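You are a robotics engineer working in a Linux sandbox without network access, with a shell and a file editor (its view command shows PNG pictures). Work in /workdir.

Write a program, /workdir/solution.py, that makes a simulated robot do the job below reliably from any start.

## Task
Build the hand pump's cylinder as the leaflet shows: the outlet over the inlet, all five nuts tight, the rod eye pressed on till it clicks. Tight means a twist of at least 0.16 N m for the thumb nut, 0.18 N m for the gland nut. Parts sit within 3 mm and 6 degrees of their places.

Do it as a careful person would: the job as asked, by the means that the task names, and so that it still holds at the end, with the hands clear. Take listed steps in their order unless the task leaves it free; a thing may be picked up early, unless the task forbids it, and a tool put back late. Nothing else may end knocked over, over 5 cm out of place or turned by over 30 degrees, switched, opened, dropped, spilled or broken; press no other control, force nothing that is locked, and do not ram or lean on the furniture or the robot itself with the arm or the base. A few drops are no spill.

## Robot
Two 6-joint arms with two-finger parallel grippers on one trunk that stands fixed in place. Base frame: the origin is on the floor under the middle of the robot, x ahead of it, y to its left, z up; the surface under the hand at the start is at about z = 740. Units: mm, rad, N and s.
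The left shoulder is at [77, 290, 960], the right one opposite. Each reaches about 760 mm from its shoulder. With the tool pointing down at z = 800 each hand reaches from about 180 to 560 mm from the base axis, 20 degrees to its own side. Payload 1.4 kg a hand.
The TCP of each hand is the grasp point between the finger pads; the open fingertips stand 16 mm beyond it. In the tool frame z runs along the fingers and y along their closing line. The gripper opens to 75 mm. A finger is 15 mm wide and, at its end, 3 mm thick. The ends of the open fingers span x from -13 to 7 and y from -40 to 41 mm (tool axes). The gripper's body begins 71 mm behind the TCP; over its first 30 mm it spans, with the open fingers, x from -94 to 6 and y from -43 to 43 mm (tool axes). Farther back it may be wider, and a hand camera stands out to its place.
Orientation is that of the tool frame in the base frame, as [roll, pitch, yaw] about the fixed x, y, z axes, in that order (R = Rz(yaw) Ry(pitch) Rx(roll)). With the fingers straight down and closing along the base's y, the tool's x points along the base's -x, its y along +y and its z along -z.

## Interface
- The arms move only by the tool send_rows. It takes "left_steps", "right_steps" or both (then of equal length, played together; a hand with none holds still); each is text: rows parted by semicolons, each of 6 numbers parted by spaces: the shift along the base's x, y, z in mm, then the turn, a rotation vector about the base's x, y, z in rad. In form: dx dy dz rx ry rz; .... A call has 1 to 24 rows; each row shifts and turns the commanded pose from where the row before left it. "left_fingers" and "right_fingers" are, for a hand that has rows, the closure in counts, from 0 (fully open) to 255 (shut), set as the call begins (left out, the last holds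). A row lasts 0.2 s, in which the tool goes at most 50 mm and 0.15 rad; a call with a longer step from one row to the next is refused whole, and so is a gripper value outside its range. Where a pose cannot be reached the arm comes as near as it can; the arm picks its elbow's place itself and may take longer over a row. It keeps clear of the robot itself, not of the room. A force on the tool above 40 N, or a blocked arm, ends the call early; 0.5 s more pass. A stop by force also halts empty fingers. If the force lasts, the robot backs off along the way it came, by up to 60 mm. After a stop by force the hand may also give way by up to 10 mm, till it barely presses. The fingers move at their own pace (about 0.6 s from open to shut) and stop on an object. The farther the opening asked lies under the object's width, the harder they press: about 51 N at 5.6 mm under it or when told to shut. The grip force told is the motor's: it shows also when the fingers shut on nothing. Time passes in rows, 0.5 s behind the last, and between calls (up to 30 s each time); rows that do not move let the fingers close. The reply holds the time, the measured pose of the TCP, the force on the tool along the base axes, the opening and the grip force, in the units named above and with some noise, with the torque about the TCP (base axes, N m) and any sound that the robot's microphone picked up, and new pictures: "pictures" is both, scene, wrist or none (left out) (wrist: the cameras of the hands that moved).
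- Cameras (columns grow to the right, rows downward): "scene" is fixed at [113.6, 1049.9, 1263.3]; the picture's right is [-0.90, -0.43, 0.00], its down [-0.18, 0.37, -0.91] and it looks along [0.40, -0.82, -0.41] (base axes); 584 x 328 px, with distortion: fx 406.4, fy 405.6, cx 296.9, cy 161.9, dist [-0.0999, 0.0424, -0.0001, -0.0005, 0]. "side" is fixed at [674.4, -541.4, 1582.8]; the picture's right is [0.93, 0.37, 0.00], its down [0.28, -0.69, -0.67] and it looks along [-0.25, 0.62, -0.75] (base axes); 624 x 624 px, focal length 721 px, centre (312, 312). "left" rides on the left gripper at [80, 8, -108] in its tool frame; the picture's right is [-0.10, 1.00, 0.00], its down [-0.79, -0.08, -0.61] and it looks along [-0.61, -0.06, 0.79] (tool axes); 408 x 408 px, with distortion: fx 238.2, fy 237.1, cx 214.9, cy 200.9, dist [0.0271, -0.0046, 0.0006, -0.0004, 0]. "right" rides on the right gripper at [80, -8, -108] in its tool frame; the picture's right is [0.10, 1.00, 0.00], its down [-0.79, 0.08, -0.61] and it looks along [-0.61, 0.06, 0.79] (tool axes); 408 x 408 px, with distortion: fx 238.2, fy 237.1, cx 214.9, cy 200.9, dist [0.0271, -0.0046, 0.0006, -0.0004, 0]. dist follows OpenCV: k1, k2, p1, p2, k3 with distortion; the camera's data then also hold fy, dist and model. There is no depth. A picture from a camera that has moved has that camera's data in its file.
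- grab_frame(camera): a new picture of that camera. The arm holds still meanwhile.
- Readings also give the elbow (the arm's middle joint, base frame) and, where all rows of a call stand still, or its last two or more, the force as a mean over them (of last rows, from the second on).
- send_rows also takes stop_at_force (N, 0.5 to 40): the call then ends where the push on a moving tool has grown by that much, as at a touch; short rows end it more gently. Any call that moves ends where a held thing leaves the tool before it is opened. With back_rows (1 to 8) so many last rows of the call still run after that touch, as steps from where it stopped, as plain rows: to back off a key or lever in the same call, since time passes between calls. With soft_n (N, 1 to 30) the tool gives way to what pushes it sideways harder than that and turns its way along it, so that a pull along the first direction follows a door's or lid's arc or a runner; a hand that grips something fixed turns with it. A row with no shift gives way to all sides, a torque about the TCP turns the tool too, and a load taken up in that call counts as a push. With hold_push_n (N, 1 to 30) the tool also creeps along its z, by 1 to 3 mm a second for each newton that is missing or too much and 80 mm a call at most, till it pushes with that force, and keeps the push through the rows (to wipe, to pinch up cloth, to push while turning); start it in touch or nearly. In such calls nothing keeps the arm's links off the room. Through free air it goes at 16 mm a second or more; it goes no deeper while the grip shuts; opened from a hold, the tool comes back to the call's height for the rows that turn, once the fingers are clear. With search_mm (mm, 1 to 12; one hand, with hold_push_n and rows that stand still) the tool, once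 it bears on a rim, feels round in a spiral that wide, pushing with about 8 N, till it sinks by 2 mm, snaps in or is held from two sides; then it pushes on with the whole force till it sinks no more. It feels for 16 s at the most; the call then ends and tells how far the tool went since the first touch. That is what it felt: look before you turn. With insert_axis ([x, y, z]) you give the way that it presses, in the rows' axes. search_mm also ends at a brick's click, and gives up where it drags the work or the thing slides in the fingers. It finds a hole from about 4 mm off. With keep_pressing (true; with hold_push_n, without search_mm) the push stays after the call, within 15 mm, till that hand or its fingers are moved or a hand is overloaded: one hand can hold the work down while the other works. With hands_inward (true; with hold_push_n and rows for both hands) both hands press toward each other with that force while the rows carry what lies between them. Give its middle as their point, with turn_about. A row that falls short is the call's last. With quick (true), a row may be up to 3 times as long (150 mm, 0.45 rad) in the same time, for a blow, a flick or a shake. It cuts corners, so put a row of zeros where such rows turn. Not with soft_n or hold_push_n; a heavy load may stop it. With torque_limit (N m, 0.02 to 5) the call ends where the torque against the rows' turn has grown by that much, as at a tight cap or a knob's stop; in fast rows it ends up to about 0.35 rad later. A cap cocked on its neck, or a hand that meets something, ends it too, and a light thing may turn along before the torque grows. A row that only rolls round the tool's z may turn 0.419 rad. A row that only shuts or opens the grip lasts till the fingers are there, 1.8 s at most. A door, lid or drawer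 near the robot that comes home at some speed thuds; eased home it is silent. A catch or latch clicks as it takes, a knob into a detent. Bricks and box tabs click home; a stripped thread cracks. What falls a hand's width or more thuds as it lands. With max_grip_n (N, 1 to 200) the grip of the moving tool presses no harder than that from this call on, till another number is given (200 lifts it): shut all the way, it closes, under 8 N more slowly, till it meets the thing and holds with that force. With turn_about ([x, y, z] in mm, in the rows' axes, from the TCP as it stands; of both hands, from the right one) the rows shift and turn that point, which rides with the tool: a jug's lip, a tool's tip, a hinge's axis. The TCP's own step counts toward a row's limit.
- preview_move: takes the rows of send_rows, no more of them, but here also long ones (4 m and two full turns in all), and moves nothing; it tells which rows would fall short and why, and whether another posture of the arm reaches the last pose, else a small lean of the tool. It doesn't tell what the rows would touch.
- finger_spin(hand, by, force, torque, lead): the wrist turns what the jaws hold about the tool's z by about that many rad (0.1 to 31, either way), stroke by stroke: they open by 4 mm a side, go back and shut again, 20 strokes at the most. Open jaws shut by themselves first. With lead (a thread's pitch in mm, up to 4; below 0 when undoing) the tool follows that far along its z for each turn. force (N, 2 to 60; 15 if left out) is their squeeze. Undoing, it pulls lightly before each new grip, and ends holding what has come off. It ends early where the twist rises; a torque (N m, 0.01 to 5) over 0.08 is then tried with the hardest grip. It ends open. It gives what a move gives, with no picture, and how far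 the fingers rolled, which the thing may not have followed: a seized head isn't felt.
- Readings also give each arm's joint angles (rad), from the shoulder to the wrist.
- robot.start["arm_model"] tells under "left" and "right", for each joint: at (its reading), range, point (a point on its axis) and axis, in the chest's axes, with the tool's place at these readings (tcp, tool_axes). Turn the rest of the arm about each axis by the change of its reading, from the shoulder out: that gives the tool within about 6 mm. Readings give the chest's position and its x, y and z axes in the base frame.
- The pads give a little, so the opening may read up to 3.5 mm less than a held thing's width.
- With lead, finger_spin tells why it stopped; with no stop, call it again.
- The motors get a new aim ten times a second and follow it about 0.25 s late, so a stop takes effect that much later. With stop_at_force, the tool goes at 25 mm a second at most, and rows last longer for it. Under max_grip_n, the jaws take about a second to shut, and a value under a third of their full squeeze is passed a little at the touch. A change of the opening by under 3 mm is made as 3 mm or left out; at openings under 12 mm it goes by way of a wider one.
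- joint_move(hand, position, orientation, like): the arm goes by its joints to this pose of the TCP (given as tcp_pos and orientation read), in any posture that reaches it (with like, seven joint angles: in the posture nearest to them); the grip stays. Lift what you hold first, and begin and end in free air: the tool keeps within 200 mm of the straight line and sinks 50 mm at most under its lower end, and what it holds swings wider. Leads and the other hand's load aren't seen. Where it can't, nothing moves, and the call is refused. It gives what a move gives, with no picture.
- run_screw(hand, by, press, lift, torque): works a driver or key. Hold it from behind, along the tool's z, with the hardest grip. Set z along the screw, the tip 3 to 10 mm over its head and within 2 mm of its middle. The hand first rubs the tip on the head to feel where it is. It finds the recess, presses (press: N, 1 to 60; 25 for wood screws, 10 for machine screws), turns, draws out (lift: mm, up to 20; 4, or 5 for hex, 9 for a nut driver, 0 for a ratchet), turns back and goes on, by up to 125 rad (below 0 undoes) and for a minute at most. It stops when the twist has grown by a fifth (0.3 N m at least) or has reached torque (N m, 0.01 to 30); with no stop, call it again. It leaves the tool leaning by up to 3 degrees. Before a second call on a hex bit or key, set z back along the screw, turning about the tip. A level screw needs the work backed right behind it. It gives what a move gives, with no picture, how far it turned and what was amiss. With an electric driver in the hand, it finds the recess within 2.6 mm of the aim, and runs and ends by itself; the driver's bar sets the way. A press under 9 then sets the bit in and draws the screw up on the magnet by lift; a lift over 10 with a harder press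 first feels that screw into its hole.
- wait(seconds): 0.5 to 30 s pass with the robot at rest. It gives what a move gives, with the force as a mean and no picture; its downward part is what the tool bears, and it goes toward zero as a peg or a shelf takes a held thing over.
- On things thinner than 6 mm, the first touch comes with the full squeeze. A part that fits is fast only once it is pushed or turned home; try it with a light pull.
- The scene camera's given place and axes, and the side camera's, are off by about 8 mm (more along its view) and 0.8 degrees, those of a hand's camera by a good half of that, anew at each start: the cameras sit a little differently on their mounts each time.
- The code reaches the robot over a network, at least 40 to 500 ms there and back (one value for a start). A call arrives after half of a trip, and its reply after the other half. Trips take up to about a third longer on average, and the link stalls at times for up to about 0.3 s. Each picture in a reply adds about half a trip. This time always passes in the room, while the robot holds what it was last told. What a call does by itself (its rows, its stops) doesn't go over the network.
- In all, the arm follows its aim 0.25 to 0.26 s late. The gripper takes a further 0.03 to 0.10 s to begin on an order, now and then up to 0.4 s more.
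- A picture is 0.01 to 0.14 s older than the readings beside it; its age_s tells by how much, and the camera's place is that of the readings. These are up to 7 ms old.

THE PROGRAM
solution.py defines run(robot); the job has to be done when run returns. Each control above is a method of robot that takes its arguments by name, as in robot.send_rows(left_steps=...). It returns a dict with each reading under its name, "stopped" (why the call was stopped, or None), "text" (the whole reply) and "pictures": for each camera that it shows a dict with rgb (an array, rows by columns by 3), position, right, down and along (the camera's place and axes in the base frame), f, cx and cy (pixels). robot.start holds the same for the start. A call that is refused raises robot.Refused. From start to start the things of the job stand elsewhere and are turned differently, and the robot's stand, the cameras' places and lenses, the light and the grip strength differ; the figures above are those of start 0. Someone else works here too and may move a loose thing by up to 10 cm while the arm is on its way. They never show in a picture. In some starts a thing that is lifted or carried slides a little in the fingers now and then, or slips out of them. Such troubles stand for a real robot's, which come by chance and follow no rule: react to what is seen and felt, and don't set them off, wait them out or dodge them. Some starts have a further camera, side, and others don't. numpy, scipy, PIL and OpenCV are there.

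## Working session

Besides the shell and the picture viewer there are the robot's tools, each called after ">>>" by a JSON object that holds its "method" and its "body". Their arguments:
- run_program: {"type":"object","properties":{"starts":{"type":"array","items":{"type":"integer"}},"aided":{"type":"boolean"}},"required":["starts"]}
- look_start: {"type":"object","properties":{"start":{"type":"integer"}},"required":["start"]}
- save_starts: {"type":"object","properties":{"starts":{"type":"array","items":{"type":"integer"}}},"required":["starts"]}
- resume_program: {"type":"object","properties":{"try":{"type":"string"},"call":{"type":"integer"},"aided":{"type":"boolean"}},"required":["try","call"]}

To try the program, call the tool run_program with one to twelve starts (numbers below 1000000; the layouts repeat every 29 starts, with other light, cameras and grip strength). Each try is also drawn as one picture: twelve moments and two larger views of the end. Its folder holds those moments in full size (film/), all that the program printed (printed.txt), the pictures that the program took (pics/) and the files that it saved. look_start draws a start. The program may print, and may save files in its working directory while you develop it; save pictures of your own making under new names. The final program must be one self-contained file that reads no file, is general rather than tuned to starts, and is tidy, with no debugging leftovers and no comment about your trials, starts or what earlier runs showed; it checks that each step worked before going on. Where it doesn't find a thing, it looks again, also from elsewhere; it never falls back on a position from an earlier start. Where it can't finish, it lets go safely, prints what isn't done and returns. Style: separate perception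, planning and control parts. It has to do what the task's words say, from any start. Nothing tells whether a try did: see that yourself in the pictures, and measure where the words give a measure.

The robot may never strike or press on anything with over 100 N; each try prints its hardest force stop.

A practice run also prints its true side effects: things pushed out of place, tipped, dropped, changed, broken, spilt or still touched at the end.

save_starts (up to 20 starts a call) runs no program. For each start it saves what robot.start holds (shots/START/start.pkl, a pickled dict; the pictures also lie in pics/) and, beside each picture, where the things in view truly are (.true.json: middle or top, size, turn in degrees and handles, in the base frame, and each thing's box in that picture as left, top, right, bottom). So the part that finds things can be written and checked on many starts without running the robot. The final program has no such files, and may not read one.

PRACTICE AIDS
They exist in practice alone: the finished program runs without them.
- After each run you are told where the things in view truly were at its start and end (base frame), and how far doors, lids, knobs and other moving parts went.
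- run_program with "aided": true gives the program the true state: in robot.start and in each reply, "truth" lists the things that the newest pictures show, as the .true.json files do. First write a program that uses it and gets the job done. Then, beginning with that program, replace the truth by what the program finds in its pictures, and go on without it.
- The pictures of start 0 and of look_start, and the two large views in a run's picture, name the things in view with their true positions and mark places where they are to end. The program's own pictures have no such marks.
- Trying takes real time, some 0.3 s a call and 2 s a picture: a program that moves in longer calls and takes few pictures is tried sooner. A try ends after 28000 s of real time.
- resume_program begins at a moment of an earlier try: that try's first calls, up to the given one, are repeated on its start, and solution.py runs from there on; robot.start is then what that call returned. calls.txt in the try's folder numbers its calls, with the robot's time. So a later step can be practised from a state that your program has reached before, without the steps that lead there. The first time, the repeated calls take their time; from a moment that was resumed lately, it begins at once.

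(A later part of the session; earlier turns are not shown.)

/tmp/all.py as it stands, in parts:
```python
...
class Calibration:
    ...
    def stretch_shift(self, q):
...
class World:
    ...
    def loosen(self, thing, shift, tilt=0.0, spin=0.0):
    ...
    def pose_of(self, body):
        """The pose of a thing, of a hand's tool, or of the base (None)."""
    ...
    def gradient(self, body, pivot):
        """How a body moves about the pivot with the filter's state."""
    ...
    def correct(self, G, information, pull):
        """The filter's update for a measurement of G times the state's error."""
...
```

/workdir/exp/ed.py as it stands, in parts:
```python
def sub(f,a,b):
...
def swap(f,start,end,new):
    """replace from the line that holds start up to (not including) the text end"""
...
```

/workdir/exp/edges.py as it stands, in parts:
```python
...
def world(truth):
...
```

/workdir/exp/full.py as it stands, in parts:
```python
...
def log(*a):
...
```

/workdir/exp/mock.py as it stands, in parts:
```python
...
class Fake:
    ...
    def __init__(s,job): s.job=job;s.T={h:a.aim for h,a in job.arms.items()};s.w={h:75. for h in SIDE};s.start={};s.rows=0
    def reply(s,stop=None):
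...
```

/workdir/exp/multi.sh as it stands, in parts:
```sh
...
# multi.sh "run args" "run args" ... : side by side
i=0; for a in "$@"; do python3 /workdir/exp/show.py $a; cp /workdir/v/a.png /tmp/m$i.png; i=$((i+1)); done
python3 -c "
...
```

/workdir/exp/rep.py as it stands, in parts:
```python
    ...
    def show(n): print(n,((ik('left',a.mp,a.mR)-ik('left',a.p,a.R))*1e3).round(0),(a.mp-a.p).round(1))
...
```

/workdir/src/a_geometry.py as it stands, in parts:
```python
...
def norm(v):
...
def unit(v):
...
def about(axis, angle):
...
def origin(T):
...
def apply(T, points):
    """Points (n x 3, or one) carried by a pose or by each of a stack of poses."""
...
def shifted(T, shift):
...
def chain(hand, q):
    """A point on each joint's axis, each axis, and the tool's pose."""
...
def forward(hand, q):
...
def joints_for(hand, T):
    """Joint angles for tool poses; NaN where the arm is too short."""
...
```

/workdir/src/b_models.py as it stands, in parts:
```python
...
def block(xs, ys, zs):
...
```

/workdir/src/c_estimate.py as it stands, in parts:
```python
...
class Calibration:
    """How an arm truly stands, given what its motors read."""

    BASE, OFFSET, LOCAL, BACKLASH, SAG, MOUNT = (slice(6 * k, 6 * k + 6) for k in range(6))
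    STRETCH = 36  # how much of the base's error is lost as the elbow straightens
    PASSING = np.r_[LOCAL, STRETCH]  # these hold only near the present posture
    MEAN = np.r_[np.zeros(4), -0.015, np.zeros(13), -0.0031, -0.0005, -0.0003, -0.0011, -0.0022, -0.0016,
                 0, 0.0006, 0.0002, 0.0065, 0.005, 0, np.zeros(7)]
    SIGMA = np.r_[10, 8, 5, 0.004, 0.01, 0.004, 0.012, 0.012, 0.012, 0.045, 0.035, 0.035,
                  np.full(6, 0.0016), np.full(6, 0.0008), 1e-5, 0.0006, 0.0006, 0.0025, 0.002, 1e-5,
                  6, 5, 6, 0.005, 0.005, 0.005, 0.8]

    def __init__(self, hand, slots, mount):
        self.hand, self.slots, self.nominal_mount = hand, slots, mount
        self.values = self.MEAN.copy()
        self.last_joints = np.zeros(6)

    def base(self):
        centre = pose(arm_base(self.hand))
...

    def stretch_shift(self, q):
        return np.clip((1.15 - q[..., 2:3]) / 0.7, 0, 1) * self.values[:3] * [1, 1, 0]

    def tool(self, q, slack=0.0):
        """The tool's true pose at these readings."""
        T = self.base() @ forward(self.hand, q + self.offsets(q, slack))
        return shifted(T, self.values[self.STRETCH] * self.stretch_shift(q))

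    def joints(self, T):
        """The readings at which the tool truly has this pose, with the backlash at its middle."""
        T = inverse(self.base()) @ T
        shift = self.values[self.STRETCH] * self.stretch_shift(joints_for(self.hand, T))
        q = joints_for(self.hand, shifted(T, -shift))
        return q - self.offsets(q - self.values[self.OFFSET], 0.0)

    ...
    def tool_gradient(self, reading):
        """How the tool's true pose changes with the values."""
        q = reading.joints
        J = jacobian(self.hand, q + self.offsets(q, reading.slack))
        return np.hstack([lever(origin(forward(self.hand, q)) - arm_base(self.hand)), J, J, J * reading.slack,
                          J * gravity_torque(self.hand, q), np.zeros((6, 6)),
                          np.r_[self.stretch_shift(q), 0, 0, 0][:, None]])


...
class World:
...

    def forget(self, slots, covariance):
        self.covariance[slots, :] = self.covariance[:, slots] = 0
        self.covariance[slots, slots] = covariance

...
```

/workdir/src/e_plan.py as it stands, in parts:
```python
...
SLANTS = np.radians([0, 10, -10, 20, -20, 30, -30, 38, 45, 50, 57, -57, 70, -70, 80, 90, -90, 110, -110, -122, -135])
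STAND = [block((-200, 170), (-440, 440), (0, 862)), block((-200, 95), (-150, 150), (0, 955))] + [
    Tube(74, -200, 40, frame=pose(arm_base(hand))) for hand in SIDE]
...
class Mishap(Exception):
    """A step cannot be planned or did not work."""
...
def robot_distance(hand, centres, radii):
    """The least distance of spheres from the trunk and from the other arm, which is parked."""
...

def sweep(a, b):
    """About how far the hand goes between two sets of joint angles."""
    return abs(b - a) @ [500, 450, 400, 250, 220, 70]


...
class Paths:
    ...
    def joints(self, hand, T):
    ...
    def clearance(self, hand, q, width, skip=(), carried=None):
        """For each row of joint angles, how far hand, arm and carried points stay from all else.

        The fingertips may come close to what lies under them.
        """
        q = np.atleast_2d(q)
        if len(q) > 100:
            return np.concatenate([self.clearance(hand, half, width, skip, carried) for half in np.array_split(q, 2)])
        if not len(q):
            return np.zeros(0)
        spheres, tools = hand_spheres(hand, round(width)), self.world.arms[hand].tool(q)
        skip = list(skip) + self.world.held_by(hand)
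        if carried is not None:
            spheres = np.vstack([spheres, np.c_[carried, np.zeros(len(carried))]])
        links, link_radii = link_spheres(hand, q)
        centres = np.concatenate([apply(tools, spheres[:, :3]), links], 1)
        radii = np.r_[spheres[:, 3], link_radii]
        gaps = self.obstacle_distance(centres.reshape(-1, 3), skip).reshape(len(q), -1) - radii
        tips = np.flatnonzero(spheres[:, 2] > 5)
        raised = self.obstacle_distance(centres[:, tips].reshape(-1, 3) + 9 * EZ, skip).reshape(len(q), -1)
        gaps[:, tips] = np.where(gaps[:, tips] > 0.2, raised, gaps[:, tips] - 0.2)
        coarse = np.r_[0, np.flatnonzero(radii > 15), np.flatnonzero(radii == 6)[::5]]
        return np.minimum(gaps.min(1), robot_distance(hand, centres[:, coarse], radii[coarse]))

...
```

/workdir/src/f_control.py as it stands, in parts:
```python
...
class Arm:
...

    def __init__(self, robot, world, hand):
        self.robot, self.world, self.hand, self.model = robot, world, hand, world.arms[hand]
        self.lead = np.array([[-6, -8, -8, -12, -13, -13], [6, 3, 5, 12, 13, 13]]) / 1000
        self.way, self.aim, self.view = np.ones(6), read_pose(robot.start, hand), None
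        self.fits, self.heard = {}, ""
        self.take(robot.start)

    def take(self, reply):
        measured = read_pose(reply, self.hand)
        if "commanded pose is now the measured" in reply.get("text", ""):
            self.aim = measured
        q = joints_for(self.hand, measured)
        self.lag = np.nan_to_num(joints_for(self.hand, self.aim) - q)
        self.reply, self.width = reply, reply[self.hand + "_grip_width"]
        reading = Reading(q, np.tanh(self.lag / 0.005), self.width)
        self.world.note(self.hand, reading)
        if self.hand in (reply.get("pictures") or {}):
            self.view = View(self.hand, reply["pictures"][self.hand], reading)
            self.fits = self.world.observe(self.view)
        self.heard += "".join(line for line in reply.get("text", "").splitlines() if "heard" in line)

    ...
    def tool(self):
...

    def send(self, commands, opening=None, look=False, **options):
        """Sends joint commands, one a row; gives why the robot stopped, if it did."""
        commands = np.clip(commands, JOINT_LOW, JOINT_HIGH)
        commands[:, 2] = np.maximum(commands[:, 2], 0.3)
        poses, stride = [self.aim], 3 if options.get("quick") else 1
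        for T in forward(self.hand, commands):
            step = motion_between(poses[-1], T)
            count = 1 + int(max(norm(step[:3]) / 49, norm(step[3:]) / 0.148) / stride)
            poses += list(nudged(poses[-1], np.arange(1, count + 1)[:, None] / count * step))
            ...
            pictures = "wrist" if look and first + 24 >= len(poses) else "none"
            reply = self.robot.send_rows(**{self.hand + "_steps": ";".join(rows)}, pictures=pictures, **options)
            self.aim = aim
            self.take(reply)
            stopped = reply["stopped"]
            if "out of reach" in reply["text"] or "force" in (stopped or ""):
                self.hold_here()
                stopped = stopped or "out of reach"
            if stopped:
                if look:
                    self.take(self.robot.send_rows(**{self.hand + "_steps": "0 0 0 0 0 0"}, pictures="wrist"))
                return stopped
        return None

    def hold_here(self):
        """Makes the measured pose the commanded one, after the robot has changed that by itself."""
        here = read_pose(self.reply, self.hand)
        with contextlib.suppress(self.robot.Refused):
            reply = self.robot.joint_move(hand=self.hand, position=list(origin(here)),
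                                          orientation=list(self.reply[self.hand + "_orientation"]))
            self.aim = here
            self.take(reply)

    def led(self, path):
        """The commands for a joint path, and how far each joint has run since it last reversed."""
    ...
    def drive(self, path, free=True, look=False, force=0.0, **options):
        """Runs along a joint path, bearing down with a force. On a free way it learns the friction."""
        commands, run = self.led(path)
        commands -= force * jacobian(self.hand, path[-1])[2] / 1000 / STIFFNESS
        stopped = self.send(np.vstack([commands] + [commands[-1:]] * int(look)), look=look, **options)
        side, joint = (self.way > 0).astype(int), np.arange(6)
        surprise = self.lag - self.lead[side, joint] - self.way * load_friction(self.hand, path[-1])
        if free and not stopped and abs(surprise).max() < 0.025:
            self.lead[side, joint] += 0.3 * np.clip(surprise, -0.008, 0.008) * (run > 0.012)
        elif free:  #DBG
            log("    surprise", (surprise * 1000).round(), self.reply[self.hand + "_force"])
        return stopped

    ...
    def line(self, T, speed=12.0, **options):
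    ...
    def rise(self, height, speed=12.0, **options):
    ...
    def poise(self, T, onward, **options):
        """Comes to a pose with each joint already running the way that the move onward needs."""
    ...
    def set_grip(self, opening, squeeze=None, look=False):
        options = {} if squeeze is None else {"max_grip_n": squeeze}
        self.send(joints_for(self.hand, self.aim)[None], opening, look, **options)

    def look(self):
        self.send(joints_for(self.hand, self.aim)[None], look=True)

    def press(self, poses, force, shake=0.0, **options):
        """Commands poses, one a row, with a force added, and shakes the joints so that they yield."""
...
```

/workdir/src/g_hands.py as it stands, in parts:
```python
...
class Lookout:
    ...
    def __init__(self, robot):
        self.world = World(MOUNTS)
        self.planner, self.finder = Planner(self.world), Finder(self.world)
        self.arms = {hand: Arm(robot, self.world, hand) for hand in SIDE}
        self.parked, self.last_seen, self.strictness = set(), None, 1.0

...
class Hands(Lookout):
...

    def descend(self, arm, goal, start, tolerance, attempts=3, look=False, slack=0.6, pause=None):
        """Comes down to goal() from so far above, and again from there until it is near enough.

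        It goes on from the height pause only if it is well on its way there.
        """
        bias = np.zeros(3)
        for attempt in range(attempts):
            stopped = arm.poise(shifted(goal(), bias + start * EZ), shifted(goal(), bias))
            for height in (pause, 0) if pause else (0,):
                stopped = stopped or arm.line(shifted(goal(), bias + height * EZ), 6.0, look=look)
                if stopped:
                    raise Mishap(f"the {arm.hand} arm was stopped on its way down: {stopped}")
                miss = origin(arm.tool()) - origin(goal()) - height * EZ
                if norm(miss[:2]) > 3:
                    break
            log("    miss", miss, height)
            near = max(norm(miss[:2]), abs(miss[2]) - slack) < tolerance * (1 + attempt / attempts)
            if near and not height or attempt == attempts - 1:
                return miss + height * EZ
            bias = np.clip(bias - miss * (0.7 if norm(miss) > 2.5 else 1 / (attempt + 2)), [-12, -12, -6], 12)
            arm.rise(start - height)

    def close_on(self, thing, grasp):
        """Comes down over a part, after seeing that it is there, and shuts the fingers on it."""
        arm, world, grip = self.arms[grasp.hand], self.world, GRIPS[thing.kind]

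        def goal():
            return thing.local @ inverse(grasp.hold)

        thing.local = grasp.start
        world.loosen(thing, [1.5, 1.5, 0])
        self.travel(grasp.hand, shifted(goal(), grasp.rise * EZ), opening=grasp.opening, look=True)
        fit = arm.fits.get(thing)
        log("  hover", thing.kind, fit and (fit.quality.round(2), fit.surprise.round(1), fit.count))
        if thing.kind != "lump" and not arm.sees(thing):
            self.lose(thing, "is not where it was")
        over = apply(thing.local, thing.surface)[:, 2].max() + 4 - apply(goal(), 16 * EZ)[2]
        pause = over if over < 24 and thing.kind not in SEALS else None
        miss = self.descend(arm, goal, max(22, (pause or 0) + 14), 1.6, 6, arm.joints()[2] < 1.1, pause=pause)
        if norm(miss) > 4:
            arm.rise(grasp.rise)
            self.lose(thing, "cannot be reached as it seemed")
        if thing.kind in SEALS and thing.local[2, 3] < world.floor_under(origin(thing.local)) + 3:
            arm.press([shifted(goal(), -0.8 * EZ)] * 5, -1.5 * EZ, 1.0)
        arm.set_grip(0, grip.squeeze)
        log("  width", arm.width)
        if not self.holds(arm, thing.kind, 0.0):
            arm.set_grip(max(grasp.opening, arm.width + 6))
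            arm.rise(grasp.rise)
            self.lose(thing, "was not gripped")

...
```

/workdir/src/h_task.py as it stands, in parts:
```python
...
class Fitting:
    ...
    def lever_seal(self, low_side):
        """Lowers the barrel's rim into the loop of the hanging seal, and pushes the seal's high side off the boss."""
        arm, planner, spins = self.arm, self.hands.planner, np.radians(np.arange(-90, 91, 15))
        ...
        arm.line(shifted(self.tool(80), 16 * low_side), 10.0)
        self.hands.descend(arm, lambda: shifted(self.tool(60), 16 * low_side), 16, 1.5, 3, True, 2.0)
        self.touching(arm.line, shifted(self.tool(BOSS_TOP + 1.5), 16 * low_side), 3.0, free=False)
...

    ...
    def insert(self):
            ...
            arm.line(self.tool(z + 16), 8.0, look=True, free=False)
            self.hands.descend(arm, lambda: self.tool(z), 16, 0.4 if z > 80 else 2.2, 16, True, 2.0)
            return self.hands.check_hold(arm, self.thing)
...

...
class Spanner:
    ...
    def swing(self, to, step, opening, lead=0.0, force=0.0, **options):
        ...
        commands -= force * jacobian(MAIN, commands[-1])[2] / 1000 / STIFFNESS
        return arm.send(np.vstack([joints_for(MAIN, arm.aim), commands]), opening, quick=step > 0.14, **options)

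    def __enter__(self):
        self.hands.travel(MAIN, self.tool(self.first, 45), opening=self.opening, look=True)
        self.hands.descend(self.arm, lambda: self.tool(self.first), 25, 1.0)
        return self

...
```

```bash
cd /workdir; sed -n 120,262p src/b_models.py; cat exp/lib.py; cat exp/ed.py; cat exp/show.py
```

```text
        facing = self.planes @ np.r_[eye, 1] > 0
        return joined(along_segment(self.corners[i], self.corners[j], step)
                      for i, j, faces in self.ridges if facing[faces].any())

    def hides(self, points, eye, grow):
        height = points @ self.planes[:, :3].T + self.planes[:, 3] - grow
        rate = (eye - points) @ self.planes[:, :3].T + 1e-9
        t = -height / rate
        return np.where(rate < 0, t, 0).max(1, initial=0) < np.where(rate > 0, t, 1).min(1, initial=1)

    def distance(self, points):
        return (points @ self.planes[:, :3].T + self.planes[:, 3]).max(1)

    def surface(self, step):
        ridges = joined(along_segment(self.corners[i], self.corners[j], step) for i, j, _ in self.ridges)
        return np.vstack([self.corners, ridges[0]])


def block(xs, ys, zs):
    return Solid(list(itertools.product(xs, ys, zs)))


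def ring(radius, z, place=(0, 0, 0)):
    """The rim of a hole in a flat face."""
    return Tube(radius, z, z, frame=pose(place), opaque=False, rims=(False, True))


def pipe(height):
    return Tube(5.6, 45, 70, frame=pose(height * EZ, about(EY, np.pi / 2)), rims=(False, True))


# Each part's frame lies in the middle of its underside, with z up as it is built in.
# The pipes of the foot and of the head point along x.
ROD_PLACES = np.array([[34.0, 34, 0], [-34, 34, 0], [-34, -34, 0], [34, -34, 0]])
PLATE_TOP, BOSS_TOP, ROD_TOP, PISTON_TOP, HEAD_PLATE, BOARD_TOP = 22.9, 44.0, 168.0, 206.5, 18.8, 12.0
EYE_RING = pose(23.6 * EZ, about(EX, np.pi / 2))
SHAPES = {
    "foot": [block((-44.5, 44.5), (-44.5, 44.5), (0.5, PLATE_TOP)), Tube(22.5, PLATE_TOP, 42.5), pipe(13.0),
             Tube(20.9, 42.5, BOSS_TOP, 10.0, rims=(False, True))]
    + [Tube(2.8, PLATE_TOP, ROD_TOP, frame=pose(place)) for place in ROD_PLACES],
    "ball": [Ball(9.2)],
    "barrel seal": [Tube(28.4, 0, 4, 23.0)],
    "barrel": [Tube(26.7, 0, 115, 23.0, opaque=False)],
    "piston": [Tube(22.4, 0, 15), Tube(4.7, 15, 163)],
    "disc": [Tube(19.0, 0, 4, 5.5)],
    "head": [block((-45, 45), (-45, 45), (5, HEAD_PLATE)), Tube(9.8, HEAD_PLATE, 35, 5.6), Tube(22.3, 0, 5), pipe(11.8)]
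    + [ring(4.0, HEAD_PLATE, place) for place in ROD_PLACES],
    "thumb nut": [Tube(11.1, 4, 14, 2.9), Tube(6.5, 0, 4, 2.9, rims=(True, False))],
    "gland seal": [Tube(9.8, 0, 5, 5.6)],
    "gland nut": [Tube(14.4, 0, 17, 5.2), ring(10.0, 0)],
    "buffer": [Tube(11.8, 0, 10, 5.2)],
    "eye": [Tube(9.0, 0, 14.3), Tube(8.1, -4.4, 4.4, 3.8, frame=EYE_RING), ring(5.0, 0)],
    "lump": [Tube(16.0, 0, 18)],  # stands in for a small part that is taken anyhow
    "board": [block((-115, 115), (-95, 95), (0, BOARD_TOP))],
}
PARTS = ["foot", "head", "piston", "barrel", "ball", "barrel seal", "disc", "gland seal", "gland nut", "buffer",
         "eye"] + 4 * ["thumb nut"]
LARGE, SEALS = PARTS[:4], ("barrel seal", "disc", "gland seal")
TWO_WAY = SEALS + ("barrel", "buffer")  # alike at both ends
KEYED, DROPPED = ("foot", "head"), ("ball", "barrel seal")  # not round; let go above their places
# The angles between a part's axis and the vertical at which it rests on a flat top.
RESTS = {"barrel": (0, 90), "piston": (0, 97), "buffer": (0, 90), "thumb nut": (0, 90, 180),
         "gland nut": (0, 90, 180), "eye": (0, 90)}
# The least and the most of a part's two tints and of its brightness against its surroundings.
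COLOURS = {"ball": ((0, 0, -0.7), (0.15, 0.3, 0.1)), "barrel seal": ((0.7, 0, -0.4), (1.3, 0.35, 0.7)),
           "disc": ((-0.8, -0.9, -0.3), (-0.3, -0.4, 0.7)), "gland seal": ((-1.1, 0.3, -0.7), (-0.25, 0.8, 0.3)),
           "buffer": ((-0.1, -0.1, -2.2), (0.15, 0.2, -0.8)), "thumb nut": ((0.15, 0.65, -1), (0.5, 1.7, 0.7)),
           "gland nut": ((0, -0.05, -0.8), (0.2, 0.5, 0.5)), "eye": ((0.2, 0.9, -0.2), (0.4, 2.2, 0.6)),
           "barrel": ((-0.1, -0.05, -0.3), (-0.02, 0.08, 0.05))}
# The heights of a part's underside over the foot's: where it is clear above the pump, where it meets an
# opening or a rod's end, where it is let go and where it then rests. Then the hardest push that it gets,
# and the price of holding it at a slant.
Seat = namedtuple("Seat", "above entries release rest push slant")
SEATS = {
    "ball": Seat(185, (), 50, 23, 0, 0),
    "barrel seal": Seat(185, (), 120, 37, 0, 8),
    "barrel": Seat(185, (BOSS_TOP,), 27, 27, 26, 4),
    "piston": Seat(185, (142,), 44.8, 44.8, 14, 2),
    "disc": Seat(222, (PISTON_TOP,), 185, 60, 6, 5),
    "head": Seat(222, (PISTON_TOP - 5, ROD_TOP - 5), 138.5, 138, 9, 4),
    "thumb nut": Seat(184, (ROD_TOP,), 164, 164, 3, 5),
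    "gland seal": Seat(222, (PISTON_TOP,), 177, 177, 22, 6),
    "gland nut": Seat(222, (193,), 169.5, 169.5, 16, 5),
    "buffer": Seat(222, (PISTON_TOP,), 183, 183, 25, 6),
    "eye": Seat(222, (PISTON_TOP,), 196, 196, 30, 8),
}
# How the barrel's seal may come to lie: level round the boss, askew round it, or hanging on its top.
SEAL_POSES = [pose(z * EZ) for z in range(24, 42, 3)] + [
    pose(R=about(EZ, np.radians(azimuth))) @ pose([x, 0, z], about(EY, tilt))
    for x, z, tilt, step in ((0, 31, 0.2, 45), (0, 36, 0.2, 45), (4.5, 39, 0.55, 20), (9, 39, 0.56, 20))
    for azimuth in range(0, 360, step)]
LEAFLET_WIDTH, LEAFLET_SECTION = 420.0, ((-6, 0), (92, 270), (200, 0))
SURFACE = {kind: np.vstack([shape.surface(7.0) for shape in shapes]) for kind, shapes in SHAPES.items()}
MIDDLE = {kind: EZ * points[:, 2].max() / 2 for kind, points in SURFACE.items()}

# A finger's section at each level z of the tool frame: x of its back and front, and its thickness.
FINGER = np.array([[16.0, -6, 5, 2.7], [2, -18.6, 5, 5.2], [-11, -30, 5, 7.6],
                   [-40, -58, 5.3, 19.5], [-55, -88, 6, 24]])
# The line of a finger that its own camera sees against the background; y counts from the pad.
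FINGER_LINE = np.array([[-47.0, 2.0, -29.6], [-18.6, 0.15, 1.9], [-5.6, 0.1, 15.8], [4.3, 0.15, 16.1],
                        [4.95, 2.7, 16.5], [5.1, 7.6, -11.3], [5.3, 22.3, -47.2]])
FINGER_SOLIDS = [Solid([(x, y, z) for z, back, front, thick in FINGER[i:i + 2]
                        for x in (back, front) for y in (0, thick)]) for i in range(len(FINGER) - 1)]
PALM = block((-94, 7), (-70, 70), (-110, -55))
MOUNTS = {"left": pose([79.3, 7.8, -108.1], turn(np.array([-0.4965, -0.5472, 1.6017]))),
          "right": pose([79.3, -9.0, -108.0], turn(np.array([-0.5336, -0.4836, 1.4156])))}


@lru_cache(maxsize=None)
def hand_spheres(hand, width):
    """The hand as spheres in the tool frame: rows of x, y, z and radius."""
    rows = []
    for z in np.r_[16:-12:-4.0, -15:-56:-5.0]:
        back, front, thick = (np.interp(-z, -FINGER[:, 0], FINGER[:, k]) for k in (1, 2, 3))
        xs, ys = np.linspace(back, front, int((front - back) / 5) + 2), np.linspace(0, thick, int(thick / 4.5) + 2)
        rows += [(x, side * (width / 2 + y), z, 0) for x in xs for y in ys for side in (1, -1)
                 if x in (back, front) or y in (0, thick)]
    half = max(46, width / 2 + 25)
    rows += [(x, y, z, 6) for x in np.linspace(-88, 0, 11) for y in np.linspace(6 - half, half - 6, 11)
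             for z in (-62, -76, -90) if z == -62 or x in (-88, 0) or abs(y) > half - 7]
    rows += [(-45, 0, z, 34) for z in (-105, -130, -155, -180)]
    rows += [(x, 8 * SIDE[hand], -122, 9) for x in range(0, 70, 12)] + [(83, 8 * SIDE[hand], -116, 17)]
    return np.array(rows, float)


class FingerPair:
    """Both fingers at some opening, as the hand's own camera sees them."""

    def __init__(self, width):
        self.width = width

    def edges(self, eye, step):
        lines = [(FINGER_LINE + EY * self.width / 2) * [1, side, 1] for side in (1, -1)]
        return joined(along_segment(a, b, step / 3 if norm(b - a) < 13 else step)
                      for line in lines for a, b in zip(line, line[1:]))

    def hides(self, points, eye, grow):
        hidden = PALM.hides(points, eye, grow)
        for side, solid in itertools.product((1, -1), FINGER_SOLIDS):
            mirror, gap = np.array([1, side, 1]), EY * self.width / 2
            hidden |= solid.hides(points * mirror - gap, eye * mirror - gap, grow)
        return hidden

import sys,pickle,glob,time,json,os
for _f in sorted(glob.glob('/workdir/src/*.py')): exec(compile(open(_f).read(),_f,'exec'))
from PIL import Image
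np.set_printoptions(precision=2,suppress=True,linewidth=170)
NAME={'valve ball':'ball','barrel seal':'barrel seal','clear barrel':'barrel','pump piston':'piston','valve disc':'disc','cylinder head':'head','gland seal':'gland seal','rubber buffer':'buffer','thumb nut':'thumb nut','gland nut':'gland nut','rod eye':'eye','cylinder foot':'foot','parts board':'board'}
def true_things(truth):
    out=[]
    for t in truth:
        k=NAME.get(t['name'])
        if not k: continue
        T=pose([*t['centre'][:2],t['foot_top_z'][0]],about(EZ,np.radians(t['yaw'])))
        if k=='board': T[2,3]=740
        if k in('foot','head'): T=T@pose([-12.5,0,0])
        if not any(o[0]==k and norm(origin(o[1])-origin(T))<.1 for o in out): out.append((k,T,t))
    return out
def shot_truth(s): return true_things([t for f in glob.glob(f'/workdir/shots/{s}/pics/*.true.json') for t in json.load(open(f))['things']])
def sheet(ims,cols,name='/workdir/v/a.png'):
    h=max(i.shape[0] for i in ims);w=max(i.shape[1] for i in ims);W=np.zeros((h*((len(ims)+cols-1)//cols),w*cols,3),np.uint8)
    for i,im in enumerate(ims): W[(i//cols)*h:(i//cols)*h+im.shape[0],(i%cols)*w:(i%cols)*w+im.shape[1]]=im
    Image.fromarray(W).save(name)
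def overlay(W,v,k=2,gamma=.7,fingers=True):
    im=cv2.resize((255*(v.rgb/255.)**gamma).astype(np.uint8),None,fx=k,fy=k,interpolation=cv2.INTER_CUBIC);cam=W.camera_of(v)
    for t in W.things+[v.hand]*fingers:
        o=W.outline(v,t.shapes if t!=v.hand else [FingerPair(v.reading.width)],W.pose_of(t),t)
        for u in v.pixels(cam,o.points): cv2.circle(im,tuple((((u+.5)*k-.5)*16).astype(int)),10,(0,255,0),-1,cv2.LINE_AA,4)
    return im
def read_pose(o,h): return pose(o[h+'_tcp_pos'],Rotation.from_euler('xyz',o[h+'_orientation']).as_matrix())
def sub(f,a,b):
    import glob
    f=f if '/' in f else glob.glob(f'/workdir/src/{f}_*.py')[0]
    s=open(f).read();assert s.count(a)==1,(f,a,s.count(a));open(f,'w').write(s.replace(a,b))
def swap(f,start,end,new):
    """replace from the line that holds start up to (not including) the text end"""
    import glob
    f=f if '/' in f else glob.glob(f'/workdir/src/{f}_*.py')[0]
    s=open(f).read();assert s.count(start)==1,(f,start,s.count(start));i=s.index(start);j=s.index(end,i+1) if end else len(s);open(f,'w').write(s[:i]+new+s[j:])
"""show.py run call[:kind[:half]] ... : overlays of logged views"""
from lib import *
import lib
lib.log=lambda *a:None
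def records(run):
    d=glob.glob(f'/workdir/runs/{run}*')[0] if not os.path.isdir(f'/workdir/runs/{run}') else f'/workdir/runs/{run}';R=[];f=open(d+'/views.pkl','rb')
    while True:
        try: R.append(pickle.load(f))
        except Exception: break
    out=[]
    for h in SIDE:
        P=sorted(glob.glob(d+f'/pics/*_{h}.png'),key=lambda p:int(os.path.basename(p).split('_')[0]));Q=[r for r in R if r[1]==h]
        out+=[r+(p,) for r,p in zip(Q[::-1],P[::-1])]
    return sorted(out,key=lambda r:r[0])
def view_of(r): return View(r[1],dict(r[2],rgb=np.array(Image.open(r[-1]).convert('RGB'))),Reading(*r[3]))
def world_of(r):
    W=World(MOUNTS);v=view_of(r)
    for h in SIDE: W.readings[h]=v.reading;W.arms[h].values=np.r_[r[4][h],0][:37];W.arms[h].last_joints=v.reading.joints
    W.covariance*=.001
    for k,T,c,f in r[5]:
        t=W.add(k,T,.5,.005,.005);t.fit=f
        if c==r[1]: W.place(t,inverse(W.pose_of(c))@T,.5,.01,.01,c)
    return W,v
if __name__=='__main__':
    R=records(sys.argv[1]);ims=[]
    for a in sys.argv[2:]:
        raw=a.endswith('r') and a[-2] in ':0123456789';a=(a[:-1] if raw else a).split(':');r=min(R,key=lambda r:abs(r[0]-int(a[0])));W,v=world_of(r)
        if len(a)>1 and a[1] and not W.every(a[1].replace('_',' ')): W,v=world_of(r[:5]+(next(x for x in R if x[0]>r[0] and a[1].replace('_',' ') in [t[0] for t in x[5]])[5],)+r[6:])
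        if len(a)>1 and a[1]:
            half=int(a[2]) if len(a)>2 and a[2] else 50;k=max(1,200//half);cam=W.camera_of(v)
            th=min(W.every(a[1].replace('_',' ')),key=lambda t:norm(W.middle_of(t)-origin(W.pose_of(v.hand))));u=np.clip(v.pixels(cam,W.middle_of(th)).astype(int),half,408-half)
            if raw: W.things=[]
            im=overlay(W,v,k,fingers=not raw)[(u[1]-half)*k:(u[1]+half)*k,(u[0]-half)*k:(u[0]+half)*k].copy()
        else:
            if raw: W.things=[]
            im=overlay(W,v,1,fingers=not raw)
        cv2.putText(im,str(r[0]),(3,14),0,.5,(255,255,0));ims.append(im)
    sheet(ims,min(4,len(ims)))
```

```bash
cd /workdir; sed -n 105,221p src/a_geometry.py; cat exp/k2.py; cat exp/q9.py; grep -n "body" runs/037_start1[19]/log.txt | head
```

```text
def apply(T, points):
    """Points (n x 3, or one) carried by a pose or by each of a stack of poses."""
    points = np.asarray(points, float)
    if points.ndim == 1:
        return axes(T) @ points + origin(T)
    return points @ np.swapaxes(axes(T), -1, -2) + origin(T)[..., None, :]


def shifted(T, shift):
    return pose(origin(T) + shift, axes(T))


def nudged(T, motion):
    """The pose shifted by motion[:3] and turned about its own origin by motion[3:]."""
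    return pose(origin(T) + motion[..., :3], turn(motion[..., 3:]) @ axes(T))


def motion_between(A, B):
    return np.r_[origin(B) - origin(A), turn_vector(axes(B) @ axes(A).T)]


def lever(offset):
    """Carries a small motion from one point to the point at this offset from it."""
    L = np.eye(6)
    L[:3, 3:] = -skew(offset)
    return L


def cell_of(points):
    """The cells of the table's grid under these points."""
    index = np.round((np.asarray(points)[..., :2] - GRID[0, 0, :2]) / CELL).astype(int)
    return tuple(np.moveaxis(np.clip(index, 0, np.array(GRID.shape[:2]) - 1), -1, 0))


def arm_base(hand):
    return np.array([60.0, 300.0 * SIDE[hand], 960.0])


def heading(hand, point):
    offset = np.asarray(point)[..., :2] - arm_base(hand)[:2]
    return np.arctan2(offset[..., 1], offset[..., 0])


def reach_of(hand, point):
    return norm(np.asarray(point)[..., :2] - arm_base(hand)[:2])


def tool_axes(yaw, pitch=0.0, roll=0.0):
    """Fingers down, then leaning toward the direction yaw by pitch, the camera behind."""
    return about(EZ, yaw) @ about(EY, -np.asarray(pitch)) @ about(EZ, roll) @ FINGERS_DOWN


def chain(hand, q):
    """A point on each joint's axis, each axis, and the tool's pose."""
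    s, q = SIDE[hand], np.moveaxis(np.asarray(q, float), -1, 0)
    R1 = about(EZ, -s * q[0])
    R2 = R1 @ about(EY, q[1])
    R3 = R2 @ about(EY, q[2] - np.pi / 2)
    R4 = R3 @ about(EY, q[3] - np.pi / 2)
    R5 = R4 @ about(EX, s * (q[4] - np.pi / 2))
    R6 = R5 @ about(EZ, s * q[5])
    shoulder = arm_base(hand) + 20 * R1[..., 0]
    elbow = shoulder + UPPER_ARM * R2[..., 2]
    fore = elbow + R3 @ FOREARM
    wrist = fore - WRIST_DROP * R4[..., 2]
    points = np.stack([shoulder - 20 * R1[..., 0], shoulder, elbow, fore, wrist, wrist], -2)
    spins = np.stack([-s * R1[..., 2], R1[..., 1], R1[..., 1], R1[..., 1],
                      s * R4[..., 0], s * R5[..., 2]], -2)
    return points, spins, pose(wrist + R6 @ WRIST_TO_TCP, R6 @ FINGERS_DOWN)


def forward(hand, q):
    return chain(hand, q)[2]


def jacobian(hand, q):
    points, spins, T = chain(hand, q)
    return np.vstack([np.cross(spins, origin(T) - points).T, spins.T])


def joints_for(hand, T):
    """Joint angles for tool poses; NaN where the arm is too short."""
    s, R = SIDE[hand], axes(T) @ FINGERS_DOWN
    wrist = origin(T) - R @ WRIST_TO_TCP - arm_base(hand)
    yaw = np.arctan2(wrist[..., 1], wrist[..., 0])
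    M = about(EZ, -yaw) @ R
    lean = np.arcsin(np.clip(-M[..., 1, 2], -1, 1))
    pitch = np.arctan2(M[..., 0, 2], M[..., 2, 2])
    roll = np.arctan2(M[..., 1, 0], M[..., 1, 1])
    r = norm(wrist[..., :2]) - 20 + WRIST_DROP * np.sin(pitch)
    z = wrist[..., 2] + WRIST_DROP * np.cos(pitch)
    fore = norm(FOREARM)
    cosine = (r * r + z * z - UPPER_ARM ** 2 - fore ** 2) / (2 * UPPER_ARM * fore)
    bend = np.arccos(np.where(abs(cosine) < 1, cosine, np.nan))
    q2 = np.arctan2(r, z) - np.arctan2(fore * np.sin(bend), UPPER_ARM + fore * cosine)
    q3 = bend + np.arctan2(FOREARM[2], FOREARM[0])
    return np.stack([-s * yaw, q2, q3, pitch - q2 - q3 + np.pi, s * lean + np.pi / 2, s * roll], -1)


def joint_room(q):
    """Distance to the nearest joint limit or to the stretched elbow; negative if beyond."""
    room = np.minimum(q - JOINT_LOW, JOINT_HIGH - q).min(-1)
    return np.nan_to_num(np.minimum(room, q[..., 2] - 0.45), nan=-1.0)


def gravity_torque(hand, q):
    """What the links' weight puts on each joint, in N m."""
    points, spins, T = chain(hand, q)
    p = np.moveaxis(points, -2, 0)
    masses = [(1.47, (p[1] + p[2]) / 2), (0.98, (p[2] + p[3]) / 2), (0.47, 0.3 * p[3] + 0.7 * p[4]),
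              (0.4, p[4] + 20 * T[..., :3, 2]), (0.7, p[4] + 80 * T[..., :3, 2])]
    torque = np.zeros(np.shape(q))
    for link, (mass, centre) in enumerate(masses):
        moment = np.cross(centre[..., None, :] - points, -9.81e-3 * mass * EZ)
        torque += (moment * spins).sum(-1) * (np.arange(6) <= link + 1)
    return torque

"""free-air descents with joint logs"""
from full import *
import full
REC=[]
_send=Arm.send
def send(self,commands,*a,**k):
    q0=self.world.readings[self.hand].joints.copy()
    o=_send(self,commands,*a,**k);REC.append(dict(hand=self.hand,q0=q0,cmd=np.array(commands),q=self.world.readings[self.hand].joints.copy(),lag=self.lag.copy(),way=self.way.copy(),lead=self.lead.copy(),true=self.joints().copy()));return o
Arm.send=send
_drive=Arm.drive
def drive(self,path,*a,**k):
    o=_drive(self,path,*a,**k);REC[-1]['path']=np.array(path);return o
Arm.drive=drive
def fresh(job):
    for h,a in job.arms.items():
        a.aim=lib.read_pose(SPY[0].start,h);a.take({k:v for k,v in SPY[0].start.items() if k!='pictures'})
    job.parked=set()
def hook(job):
    fresh(job);R=np.random.default_rng(int(SPY[0].start['left_tcp_pos'][0]*10));W=job.world
    for hand in SIDE:
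        n=0
        while n<9:
            yaw=R.uniform(-.9,.4)*SIDE[hand];r=R.uniform(300,640);T=pose(arm_base(hand)*[1,1,0]+r*about(EZ,yaw)@EX+785*EZ,tool_axes(yaw,R.uniform(-.5,.8),R.uniform(-1.2,1.2)))
            q,c=job.planner.columns(hand,T,45)
            if not np.isfinite(c) or job.planner.clearance(hand,q,45).min()<18: continue
            n+=1;log('pose',hand,r,q[0])
            job.travel(hand,shifted(T,32*EZ),opening=45);REC[-1]['new']=1
            job.descend(job.arms[hand],lambda:T,30,0.01,3,False,pause=16);job.arms[hand].rise(32)
    pickle.dump(REC,open('rec.pkl','wb'))
CK={}
def go(robot,x=0):
    p=robot.start['left_tcp_pos']
    for d in sorted(glob.glob('/workdir/runs/03[57]_start*')):
        if os.path.exists(d+'/views.pkl') and glob.glob(d+'/ck_*'):
            r=pickle.load(open(d+'/views.pkl','rb'))
            if np.allclose(r[2]['position'],robot.start['pictures']['left']['position'],atol=.3) and abs(r[2]['f']-robot.start['pictures']['left']['f'])<.01:
                return full.go(robot,min(glob.glob(d+'/ck_*'),key=os.path.getmtime),hook=hook)
    print('no ck')
from show import *
import full
ims=[]
for run in sys.argv[1:]:
    n,k,job=full.load(sorted(glob.glob(f'../runs/{run}/ck_*'),key=os.path.getmtime)[0]);W=job.world
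    views=[view_of(r) for r in records(run) if r[0]<=23]
    pic=middle_value([s.from_above(s.colours,s.past_hand) for s in job.finder.sights(views)])
    im=np.clip(pic*1.2,0,255).astype(np.uint8).copy()
    im[(W.table_room>0)&(W.table_room<3)]=(0,255,0)
    for s in W.fixtures:
        for p in s.surface(10.): im[cell_of(p)]=(255,0,0)
    im=im[::-1,::-1].copy();cv2.putText(im,run,(3,14),0,.5,(255,255,0));ims.append(im)
sheet(ims,2)
runs/037_start11/log.txt:19:  58 [58] left hand out of reach, approached as far as the arm can: row 11 (row 11: the arm would meet the robot's body; short by 6.0 mm and 0.017 rad)
runs/037_start19/log.txt:61: 154 [154] left hand out of reach, approached as far as the arm can: row 5 (row 5: the arm would meet the robot's body; short by 6.0 mm and 0.035 rad)
```

```bash
cd /workdir; sed -n 1,30p runs/037_start11/log.txt | cut -c1-220; sed -n 55,66p runs/037_start19/log.txt | cut -c1-200; grep -E "^ *(57|58|59) " runs/037_start11/calls.txt | cut -c1-400; grep -E "^ *(153|154|155) " runs/037_start19/calls.txt | cut -c1-400
```

```text
  24   large foot 0 0.46 [424.   82.  739.5]
  27     fits [(0.73), (0.72)]
  27   large head 0 0.54 [344. -14. 740.]
  30     fits [(0.88), (0.76)]
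  30   large piston 0 0.49 [506. 166. 740.]
  33     fits [(0.76), (0.85)]
  33   large barrel 0 0.33 [336. 386. 740.]
  36     fits [(0.51), (0.42)]
  40   spot [574.  74. 752.] [('thumb nut', (0.66), 1), ('thumb nut', (0.44), 178), ('thumb nut', (0.34), 74)]
  41   spot [610.  -6. 752.] [('thumb nut', (0.76), 1), ('thumb nut', (0.54), 179), ('thumb nut', (0.41), 91)]
  44   spot [536. -60. 752.] [('barrel seal', (0.85), 0), ('thumb nut', (0.11), 172), ('thumb nut', (0.1), 85)]
  44   spot [492. -66. 752.] [('gland seal', (0.79), 0), ('gland nut', (0.12), 178), ('gland nut', (0.11), 95)]
  44   spot [ 592. -118.  752.] [('disc', (0.81), 0), (None, 0.0, False)]
  47   spot [ 384. -140.  752.] [('ball', (0.47), 0), ('gland nut', (0.24), 12), ('gland nut', (0.24), 166)]
  47   spot [ 400. -200.  752.] [('thumb nut', (0.76), 0), ('thumb nut', (0.6), 179), ('thumb nut', (0.38), 86)]
  51   spot [ 522. -210.  752.] [('thumb nut', (0.69), 0), ('thumb nut', (0.35), 87), ('thumb nut', (0.29), 167)]
  53   spot [ 556. -322.  752.] [('buffer', (0.77), 1), ('buffer', (0.34), 85), ('gland nut', (0.23), 90)]
  56   spot [ 674. -228.  752.] [('eye', (0.63), 90), ('eye', (0.51), 88), ('eye', (0.49), 92)]
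  58 [58] left hand out of reach, approached as far as the arm can: row 11 (row 11: the arm would meet the robot's body; short by 6.0 mm and 0.017 rad)
  60     surprise [ -3. -13.  -9.   8.  15.  15.] [-0.6, 0.0, -0.4]
  60 !! Stopped the left arm was stopped on its way: out of reach
 131 ===== 0 fit ('ball',) 538.1
 131 site None []
 150   large head 0 0.11 [318. 176. 740.]
 150   large piston 0 0.19 [220. 278. 740.]
 153     fits [(0.05), (0.09)]
 153   large piston 97 0.27 [205.54 284.45 764.53]
 154 [154] left hand out of reach, approached as far as the arm can: row 5 (row 5: the arm would meet the robot's body; short by 6.0 mm and 0.035 rad)
 156     surprise [ -3.   7. -10.  12.  11. -16.] [0.3, 0.4, -0.2]
 156 !! the left arm was stopped on its way: out of reach.
 173   large head 0 0.18 [656. 404. 740.]
 173   large piston 0 0.33 [454. 336. 740.]
 177     fits [(0.75), (0.83)]
57 252.4 s send_rows
58 255.4 s send_rows
59 256.6 s joint_move
153 633.8 s send_rows
154 665.5 s send_rows
155 666.5 s joint_move
```

```bash
cd /workdir/exp; cat > /tmp/e1.py <<'EOF'
from ed import *
# --- IK for readings
sub('a','''def joints_for(hand, T):
    """Joint angles for tool poses; NaN where the arm is too short."""''','''def joints_for(hand, T, beyond=np.nan):
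    """Joint angles for tool poses; where the arm is too short, beyond stands for the cosine of its bend."""''')
sub('a','np.where(abs(cosine) < 1, cosine, np.nan)','np.where(abs(cosine) < 1, cosine, beyond)')
sub('f','''        if "commanded pose is now the measured" in reply.get("text", ""):
            self.aim = measured
        q = joints_for(self.hand, measured)
        self.lag = np.nan_to_num(joints_for(self.hand, self.aim) - q)
''','''        if "commanded pose is now the measured" in reply.get("text", ""):
            self.aim = measured
            self.adrift.update(SIDE)
        q = joints_for(self.hand, measured, 1.0)
        self.lag = self.command() - q
''')
sub('f','''    def __init__(self, robot, world, hand):
        self.robot, self.world, self.hand, self.model = robot, world, hand, world.arms[hand]
''','''    def __init__(self, robot, world, hand, adrift):
        self.robot, self.world, self.hand, self.model = robot, world, hand, world.arms[hand]
        self.adrift = adrift  # the hands whose commanded pose the robot has changed; both arms share it
''')
sub('f','''    def send(self, commands,''','''    def command(self):
        return joints_for(self.hand, self.aim, 1.0)

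    def send(self, commands,''')
sub('f','''            self.aim = here
            self.take(reply)
''','''            self.aim = here
            self.take(reply)
            self.adrift.discard(self.hand)
''')
sub('f','''        commands, run = self.led(path)
''','''        if self.hand in self.adrift:
            self.hold_here()
        commands, run = self.led(path)
''')
sub('f','self.send(joints_for(self.hand, self.aim)[None], opening','self.send(self.command()[None], opening')
sub('f','''
    def look(self):
        self.send(joints_for(self.hand, self.aim)[None], look=True)
''','')
sub('h','np.vstack([joints_for(MAIN, arm.aim), commands])','np.vstack([arm.command(), commands])')
sub('h','''        if stopped:
            world.loosen(world.the("foot"), [1, 1, 0], 0, 0.03)
''','''        if stopped:
            arm.hold_here()
            world.loosen(world.the("foot"), [1, 1, 0], 0, 0.03)
''')
sub('g','''        self.arms = {hand: Arm(robot, self.world, hand) for hand in SIDE}
''','''        adrift = set()
        self.arms = {hand: Arm(robot, self.world, hand, adrift) for hand in SIDE}
        self.world.anchor()
''')
# --- calibration
sub('c','''    STRETCH = 36  # how much of the base's error is lost as the elbow straightens
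''','''    STRETCH = slice(36, 38)  # as the elbow straightens: the share of the base's error that is lost, and a shift outward
''')
sub('c','0.005, 0, np.zeros(7)]','0.005, 0, np.zeros(8)]')
sub('c','np.r_[10, 8, 5, 0.004','np.r_[15, 13, 7, 0.004')
sub('c','0.005, 0.005, 0.005, 0.8]','0.005, 0.005, 0.005, 0.8, 8]')
sub('c','''    def stretch_shift(self, q):
        return np.clip((1.15 - q[..., 2:3]) / 0.7, 0, 1) * self.values[:3] * [1, 1, 0]
''','''    def stretch_shifts(self, q):
        shifts = np.broadcast_arrays(self.values[:3] * [1, 1, 0], about(EZ, -SIDE[self.hand] * q[..., 0]) @ EX)
        return np.clip((1.15 - q[..., 2, None, None]) / 0.7, 0, 1) * np.stack(shifts, -1)
''')
sub('c','shifted(T, self.values[self.STRETCH] * self.stretch_shift(q))','shifted(T, self.stretch_shifts(q) @ self.values[self.STRETCH])')
sub('c','shift = self.values[self.STRETCH] * self.stretch_shift(joints_for(self.hand, T))','shift = self.stretch_shifts(joints_for(self.hand, T)) @ self.values[self.STRETCH]')
sub('c','np.r_[self.stretch_shift(q), 0, 0, 0][:, None]])','np.r_[self.stretch_shifts(q), np.zeros((3, 2))]])')
sub('c','''    def forget(self, slots, covariance):''','''    def anchor(self):
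        """In the posture that the arms begin in, their errors all but cancel at the fingertips."""
        information = np.diag([3.0, 5.0, 1.8]) @ np.diag([3.0, 5.0, 1.8])
        for hand, arm in self.arms.items():
            tip = origin(self.pose_of(hand))
            read = origin(forward(hand, self.readings[hand].joints))
            self.correct(self.gradient(hand, tip)[:3], information, information @ (read - tip))

    def forget(self, slots, covariance):''')
sub('c','information = np.diag([3.0, 5.0, 1.8]) @ np.diag([3.0, 5.0, 1.8])\n        for hand, arm in self.arms.items():','information = np.diag(np.array([3.0, 5.0, 1.8]) ** -2)\n        for hand in self.arms:')
# --- body
sub('e','STAND = [block((-200, 170), (-440, 440), (0, 862)), block((-200, 95), (-150, 150), (0, 955))]','STAND = [block((-200, 182), (-450, 450), (0, 874)), block((-200, 107), (-160, 160), (0, 965))]')
sub('e','''def sweep(a, b):''','''def own_distance(hand, q):
    """How far the hand's camera and fingertips stay from their own upper arm."""
    points, _, T = chain(hand, q)
    upper = points[:, None, 1] + np.linspace(0, 1, 6)[:, None] * (points[:, None, 2] - points[:, None, 1])
    return norm(apply(T, [[83, 0, -116], [0, 0, 0]])[:, :, None] - upper[:, None]).min((1, 2)) - 72


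def sweep(a, b):''')
sub('e','return np.minimum(gaps.min(1), robot_distance(hand, centres[:, coarse], radii[coarse]))','return np.min([gaps.min(1), robot_distance(hand, centres[:, coarse], radii[coarse]), own_distance(hand, q)], 0)')
# --- descend
swap('g','    def descend(self, arm','    def close_on','''    def descend(self, arm, goal, start, tolerance, attempts=3, look=False, pause=None):
        """Comes down to goal() from so far above, and again from there until it is near enough; gives whether it is.

        The tolerance is along the pads, across them and in height, and it widens with the attempts.
        The hand goes on from the height pause only if it is well on its way there.
        """
        bias, height = np.zeros(3), start
        for attempt in range(attempts):
            if height < start:
                arm.rise(start - height)
            stopped = arm.poise(shifted(goal(), bias + start * EZ), shifted(goal(), bias))
            for height in (pause, 0) if pause else (0,):
                stopped = stopped or arm.line(shifted(goal(), bias + height * EZ), 6.0, look=look)
                if stopped:
                    raise Mishap(f"the {arm.hand} arm was stopped on its way down: {stopped}")
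                miss, across = origin(arm.tool()) - origin(goal()) - height * EZ, unit(arm.tool()[:3, 1] * [1, 1, 0])
                allowed = tolerance + np.minimum(tolerance, 1.5) * attempt / attempts
                near = abs(np.array([np.cross(across, EZ), across, EZ]) @ miss) < allowed
                if not near[1]:
                    break
            log("    miss", miss, height)
            if near.all():
                return True
            bias = np.clip(bias - miss * (0.7 if norm(miss) > 6 else 1 / (attempt + 2.5)), [-12, -12, -6], 12)
        return False

''')
sub('g','''        pause = over if over < 24 and thing.kind not in SEALS else None
        miss = self.descend(arm, goal, max(22, (pause or 0) + 14), 1.6, 6, arm.joints()[2] < 1.1, pause=pause)
        if norm(miss) > 4:
''','''        spare, stretched = (grasp.opening - grip.width) / 2, arm.joints()[2] < 1.1
        pause = over if over < 24 and thing.kind not in SEALS and (spare < 9 or stretched) else None
        tolerance = [1.6, 1.8, 2.0] if thing.kind in SEALS else [1.8, min(spare - 2, 2.5), 2.4]
        if not self.descend(arm, goal, max(22, (pause or 0) + 14), tolerance, 10, stretched, pause):
''')
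sub('h','16, 1.5, 3, True, 2.0)','16, [1.3, 1.3, 3.5], 4, True)')
sub('h','16, 0.4 if z > 80 else 2.2, 16, True, 2.0)','16, [0.35, 0.35, 2.4] if z > 80 else [2, 2, 4], 16, True)')
sub('h','self.tool(self.first), 25, 1.0)','self.tool(self.first), 25, [0.9, 0.9, 1.6])')
sub('/workdir/exp/show.py','np.r_[r[4][h],0][:37]','np.r_[r[4][h],0,0][:38]')
EOF
PYTHONPATH=. python /tmp/e1.py; grep -n "\.look()" ../src/*.py; grep -n "joints_for" ../src/[fgh]*.py; ls *.py; sed -n 1,60p mock.py
```

```text
../src/f_control.py:53:        q = joints_for(self.hand, measured, 1.0)
../src/f_control.py:79:        return joints_for(self.hand, self.aim, 1.0)
base.py
ch.py
chk.py
close.py
d1.py
d2.py
d3.py
d4.py
dev.py
dims.py
dims2.py
e2.py
e3.py
e4.py
e5.py
e6.py
e7.py
ed.py
edges.py
errmodel.py
far.py
far2.py
fitcams.py
fitdims.py
fitfinger.py
fr.py
ft.py
full.py
hd.py
ins.py
k1.py
k2.py
k3.py
lay.py
lib.py
mock.py
mv.py
nut.py
p1.py
q1.py
q10.py
q11.py
q2.py
q3.py
q4.py
q5.py
q6.py
q7.py
q8.py
q9.py
r1.py
r2.py
rep.py
res.py
rg.py
show.py
stair.py
sv.py
t1.py
t2.py
tour.py
tr.py
tt.py
vis.py
x1.py
x2.py
x3.py
"""runs all steps on a blind ideal robot, to catch errors of code"""
import full,lib,sys
from full import *
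class Fake:
    Refused=KeyError
    def __init__(s,job): s.job=job;s.T={h:a.aim for h,a in job.arms.items()};s.w={h:75. for h in SIDE};s.start={};s.rows=0
    def reply(s,stop=None):
        o={'text':'','stopped':stop,'clock':s.rows*.2}
        for h in SIDE: o.update({h+'_tcp_pos':origin(s.T[h]),h+'_orientation':Rotation.from_matrix(axes(s.T[h])).as_euler('xyz'),h+'_grip_width':s.w[h],h+'_force':[0,0,0],h+'_wrist_torque':[0,0,0]})
        return o
    def send_rows(s,**k):
        W=s.job.world;stop=None
        for h in SIDE:
            for r in k.get(h+'_steps','').split(';'):
                if r: s.T[h]=nudged(s.T[h],np.array(r.split(),float));s.rows+=1
            if h+'_fingers' in k:
                s.w[h]=75*(1-k[h+'_fingers']/255)
                if s.w[h]==0:
                    tip=apply(W.pose_of(h),10*EZ);t=min((t for t in W.things if t.kind in GRIPS and ('nut' in t.kind or not isinstance(t.carrier,Thing))),key=lambda t:abs(norm(apply(W.pose_of(t),GRIPS[t.kind].point[2]*EZ)-tip)-{'foot':48,'barrel seal':25}.get(t.kind,0)));s.w[h]=GRIPS[t.kind].width;s.t=t
        if 'torque_limit' in k:
            if s.t.local[2,3]>W.the('head').local[2,3]+NUT_SEATS[s.t.kind]: s.t.local=shifted(s.t.local,-.9*EZ)
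            else: stop='the torque grew';s.T['left']=s.last
        s.last=s.T['left'];s.rows+=4
        o=s.reply(stop)
        if stop: o['text']='commanded pose is now the measured'
        if any(t.kind=='eye' and W.pose_of(t)[2,3]<935 and W.pose_of(t)[2,3]>925 for t in W.held_by('left')): o['text']='heard: click'
        return o
n,k,job=load(sys.argv[1]);W=job.world
if len(W.arms['left'].values)==36:
    N=World(MOUNTS);N.readings,N.fixtures,N.table_room,N.pegs=W.readings,W.fixtures,W.table_room,W.pegs
    for h in SIDE: N.arms[h].values[:36]=W.arms[h].values;job.arms[h].world=N;job.arms[h].model=N.arms[h]
    for t in W.things: N.add(t.kind,t.local,1,.01)
    job.world=job.planner.world=job.finder.world=N;job.strictness=1
spy=SPY[0]=Spy(Fake(job));LOG[0]=open('/tmp/mocklog.txt','w');Arm.sees=lambda s,t:True;lib.load_friction=lambda h,q:0*q;lib.STIFFNESS=STIFFNESS*1e3;World.choose=lambda *a:None
Lookout.find_foot=lambda s:None
for a in job.arms.values(): a.robot=spy;a.lead*=0;a.model.values[a.model.BACKLASH]=0
for verb,f,a in job.steps()[k:]:
    job.attempt(f,*a);print(verb,a[0],spy.n,int(spy.clock),end='; ')
job.withdraw()
```

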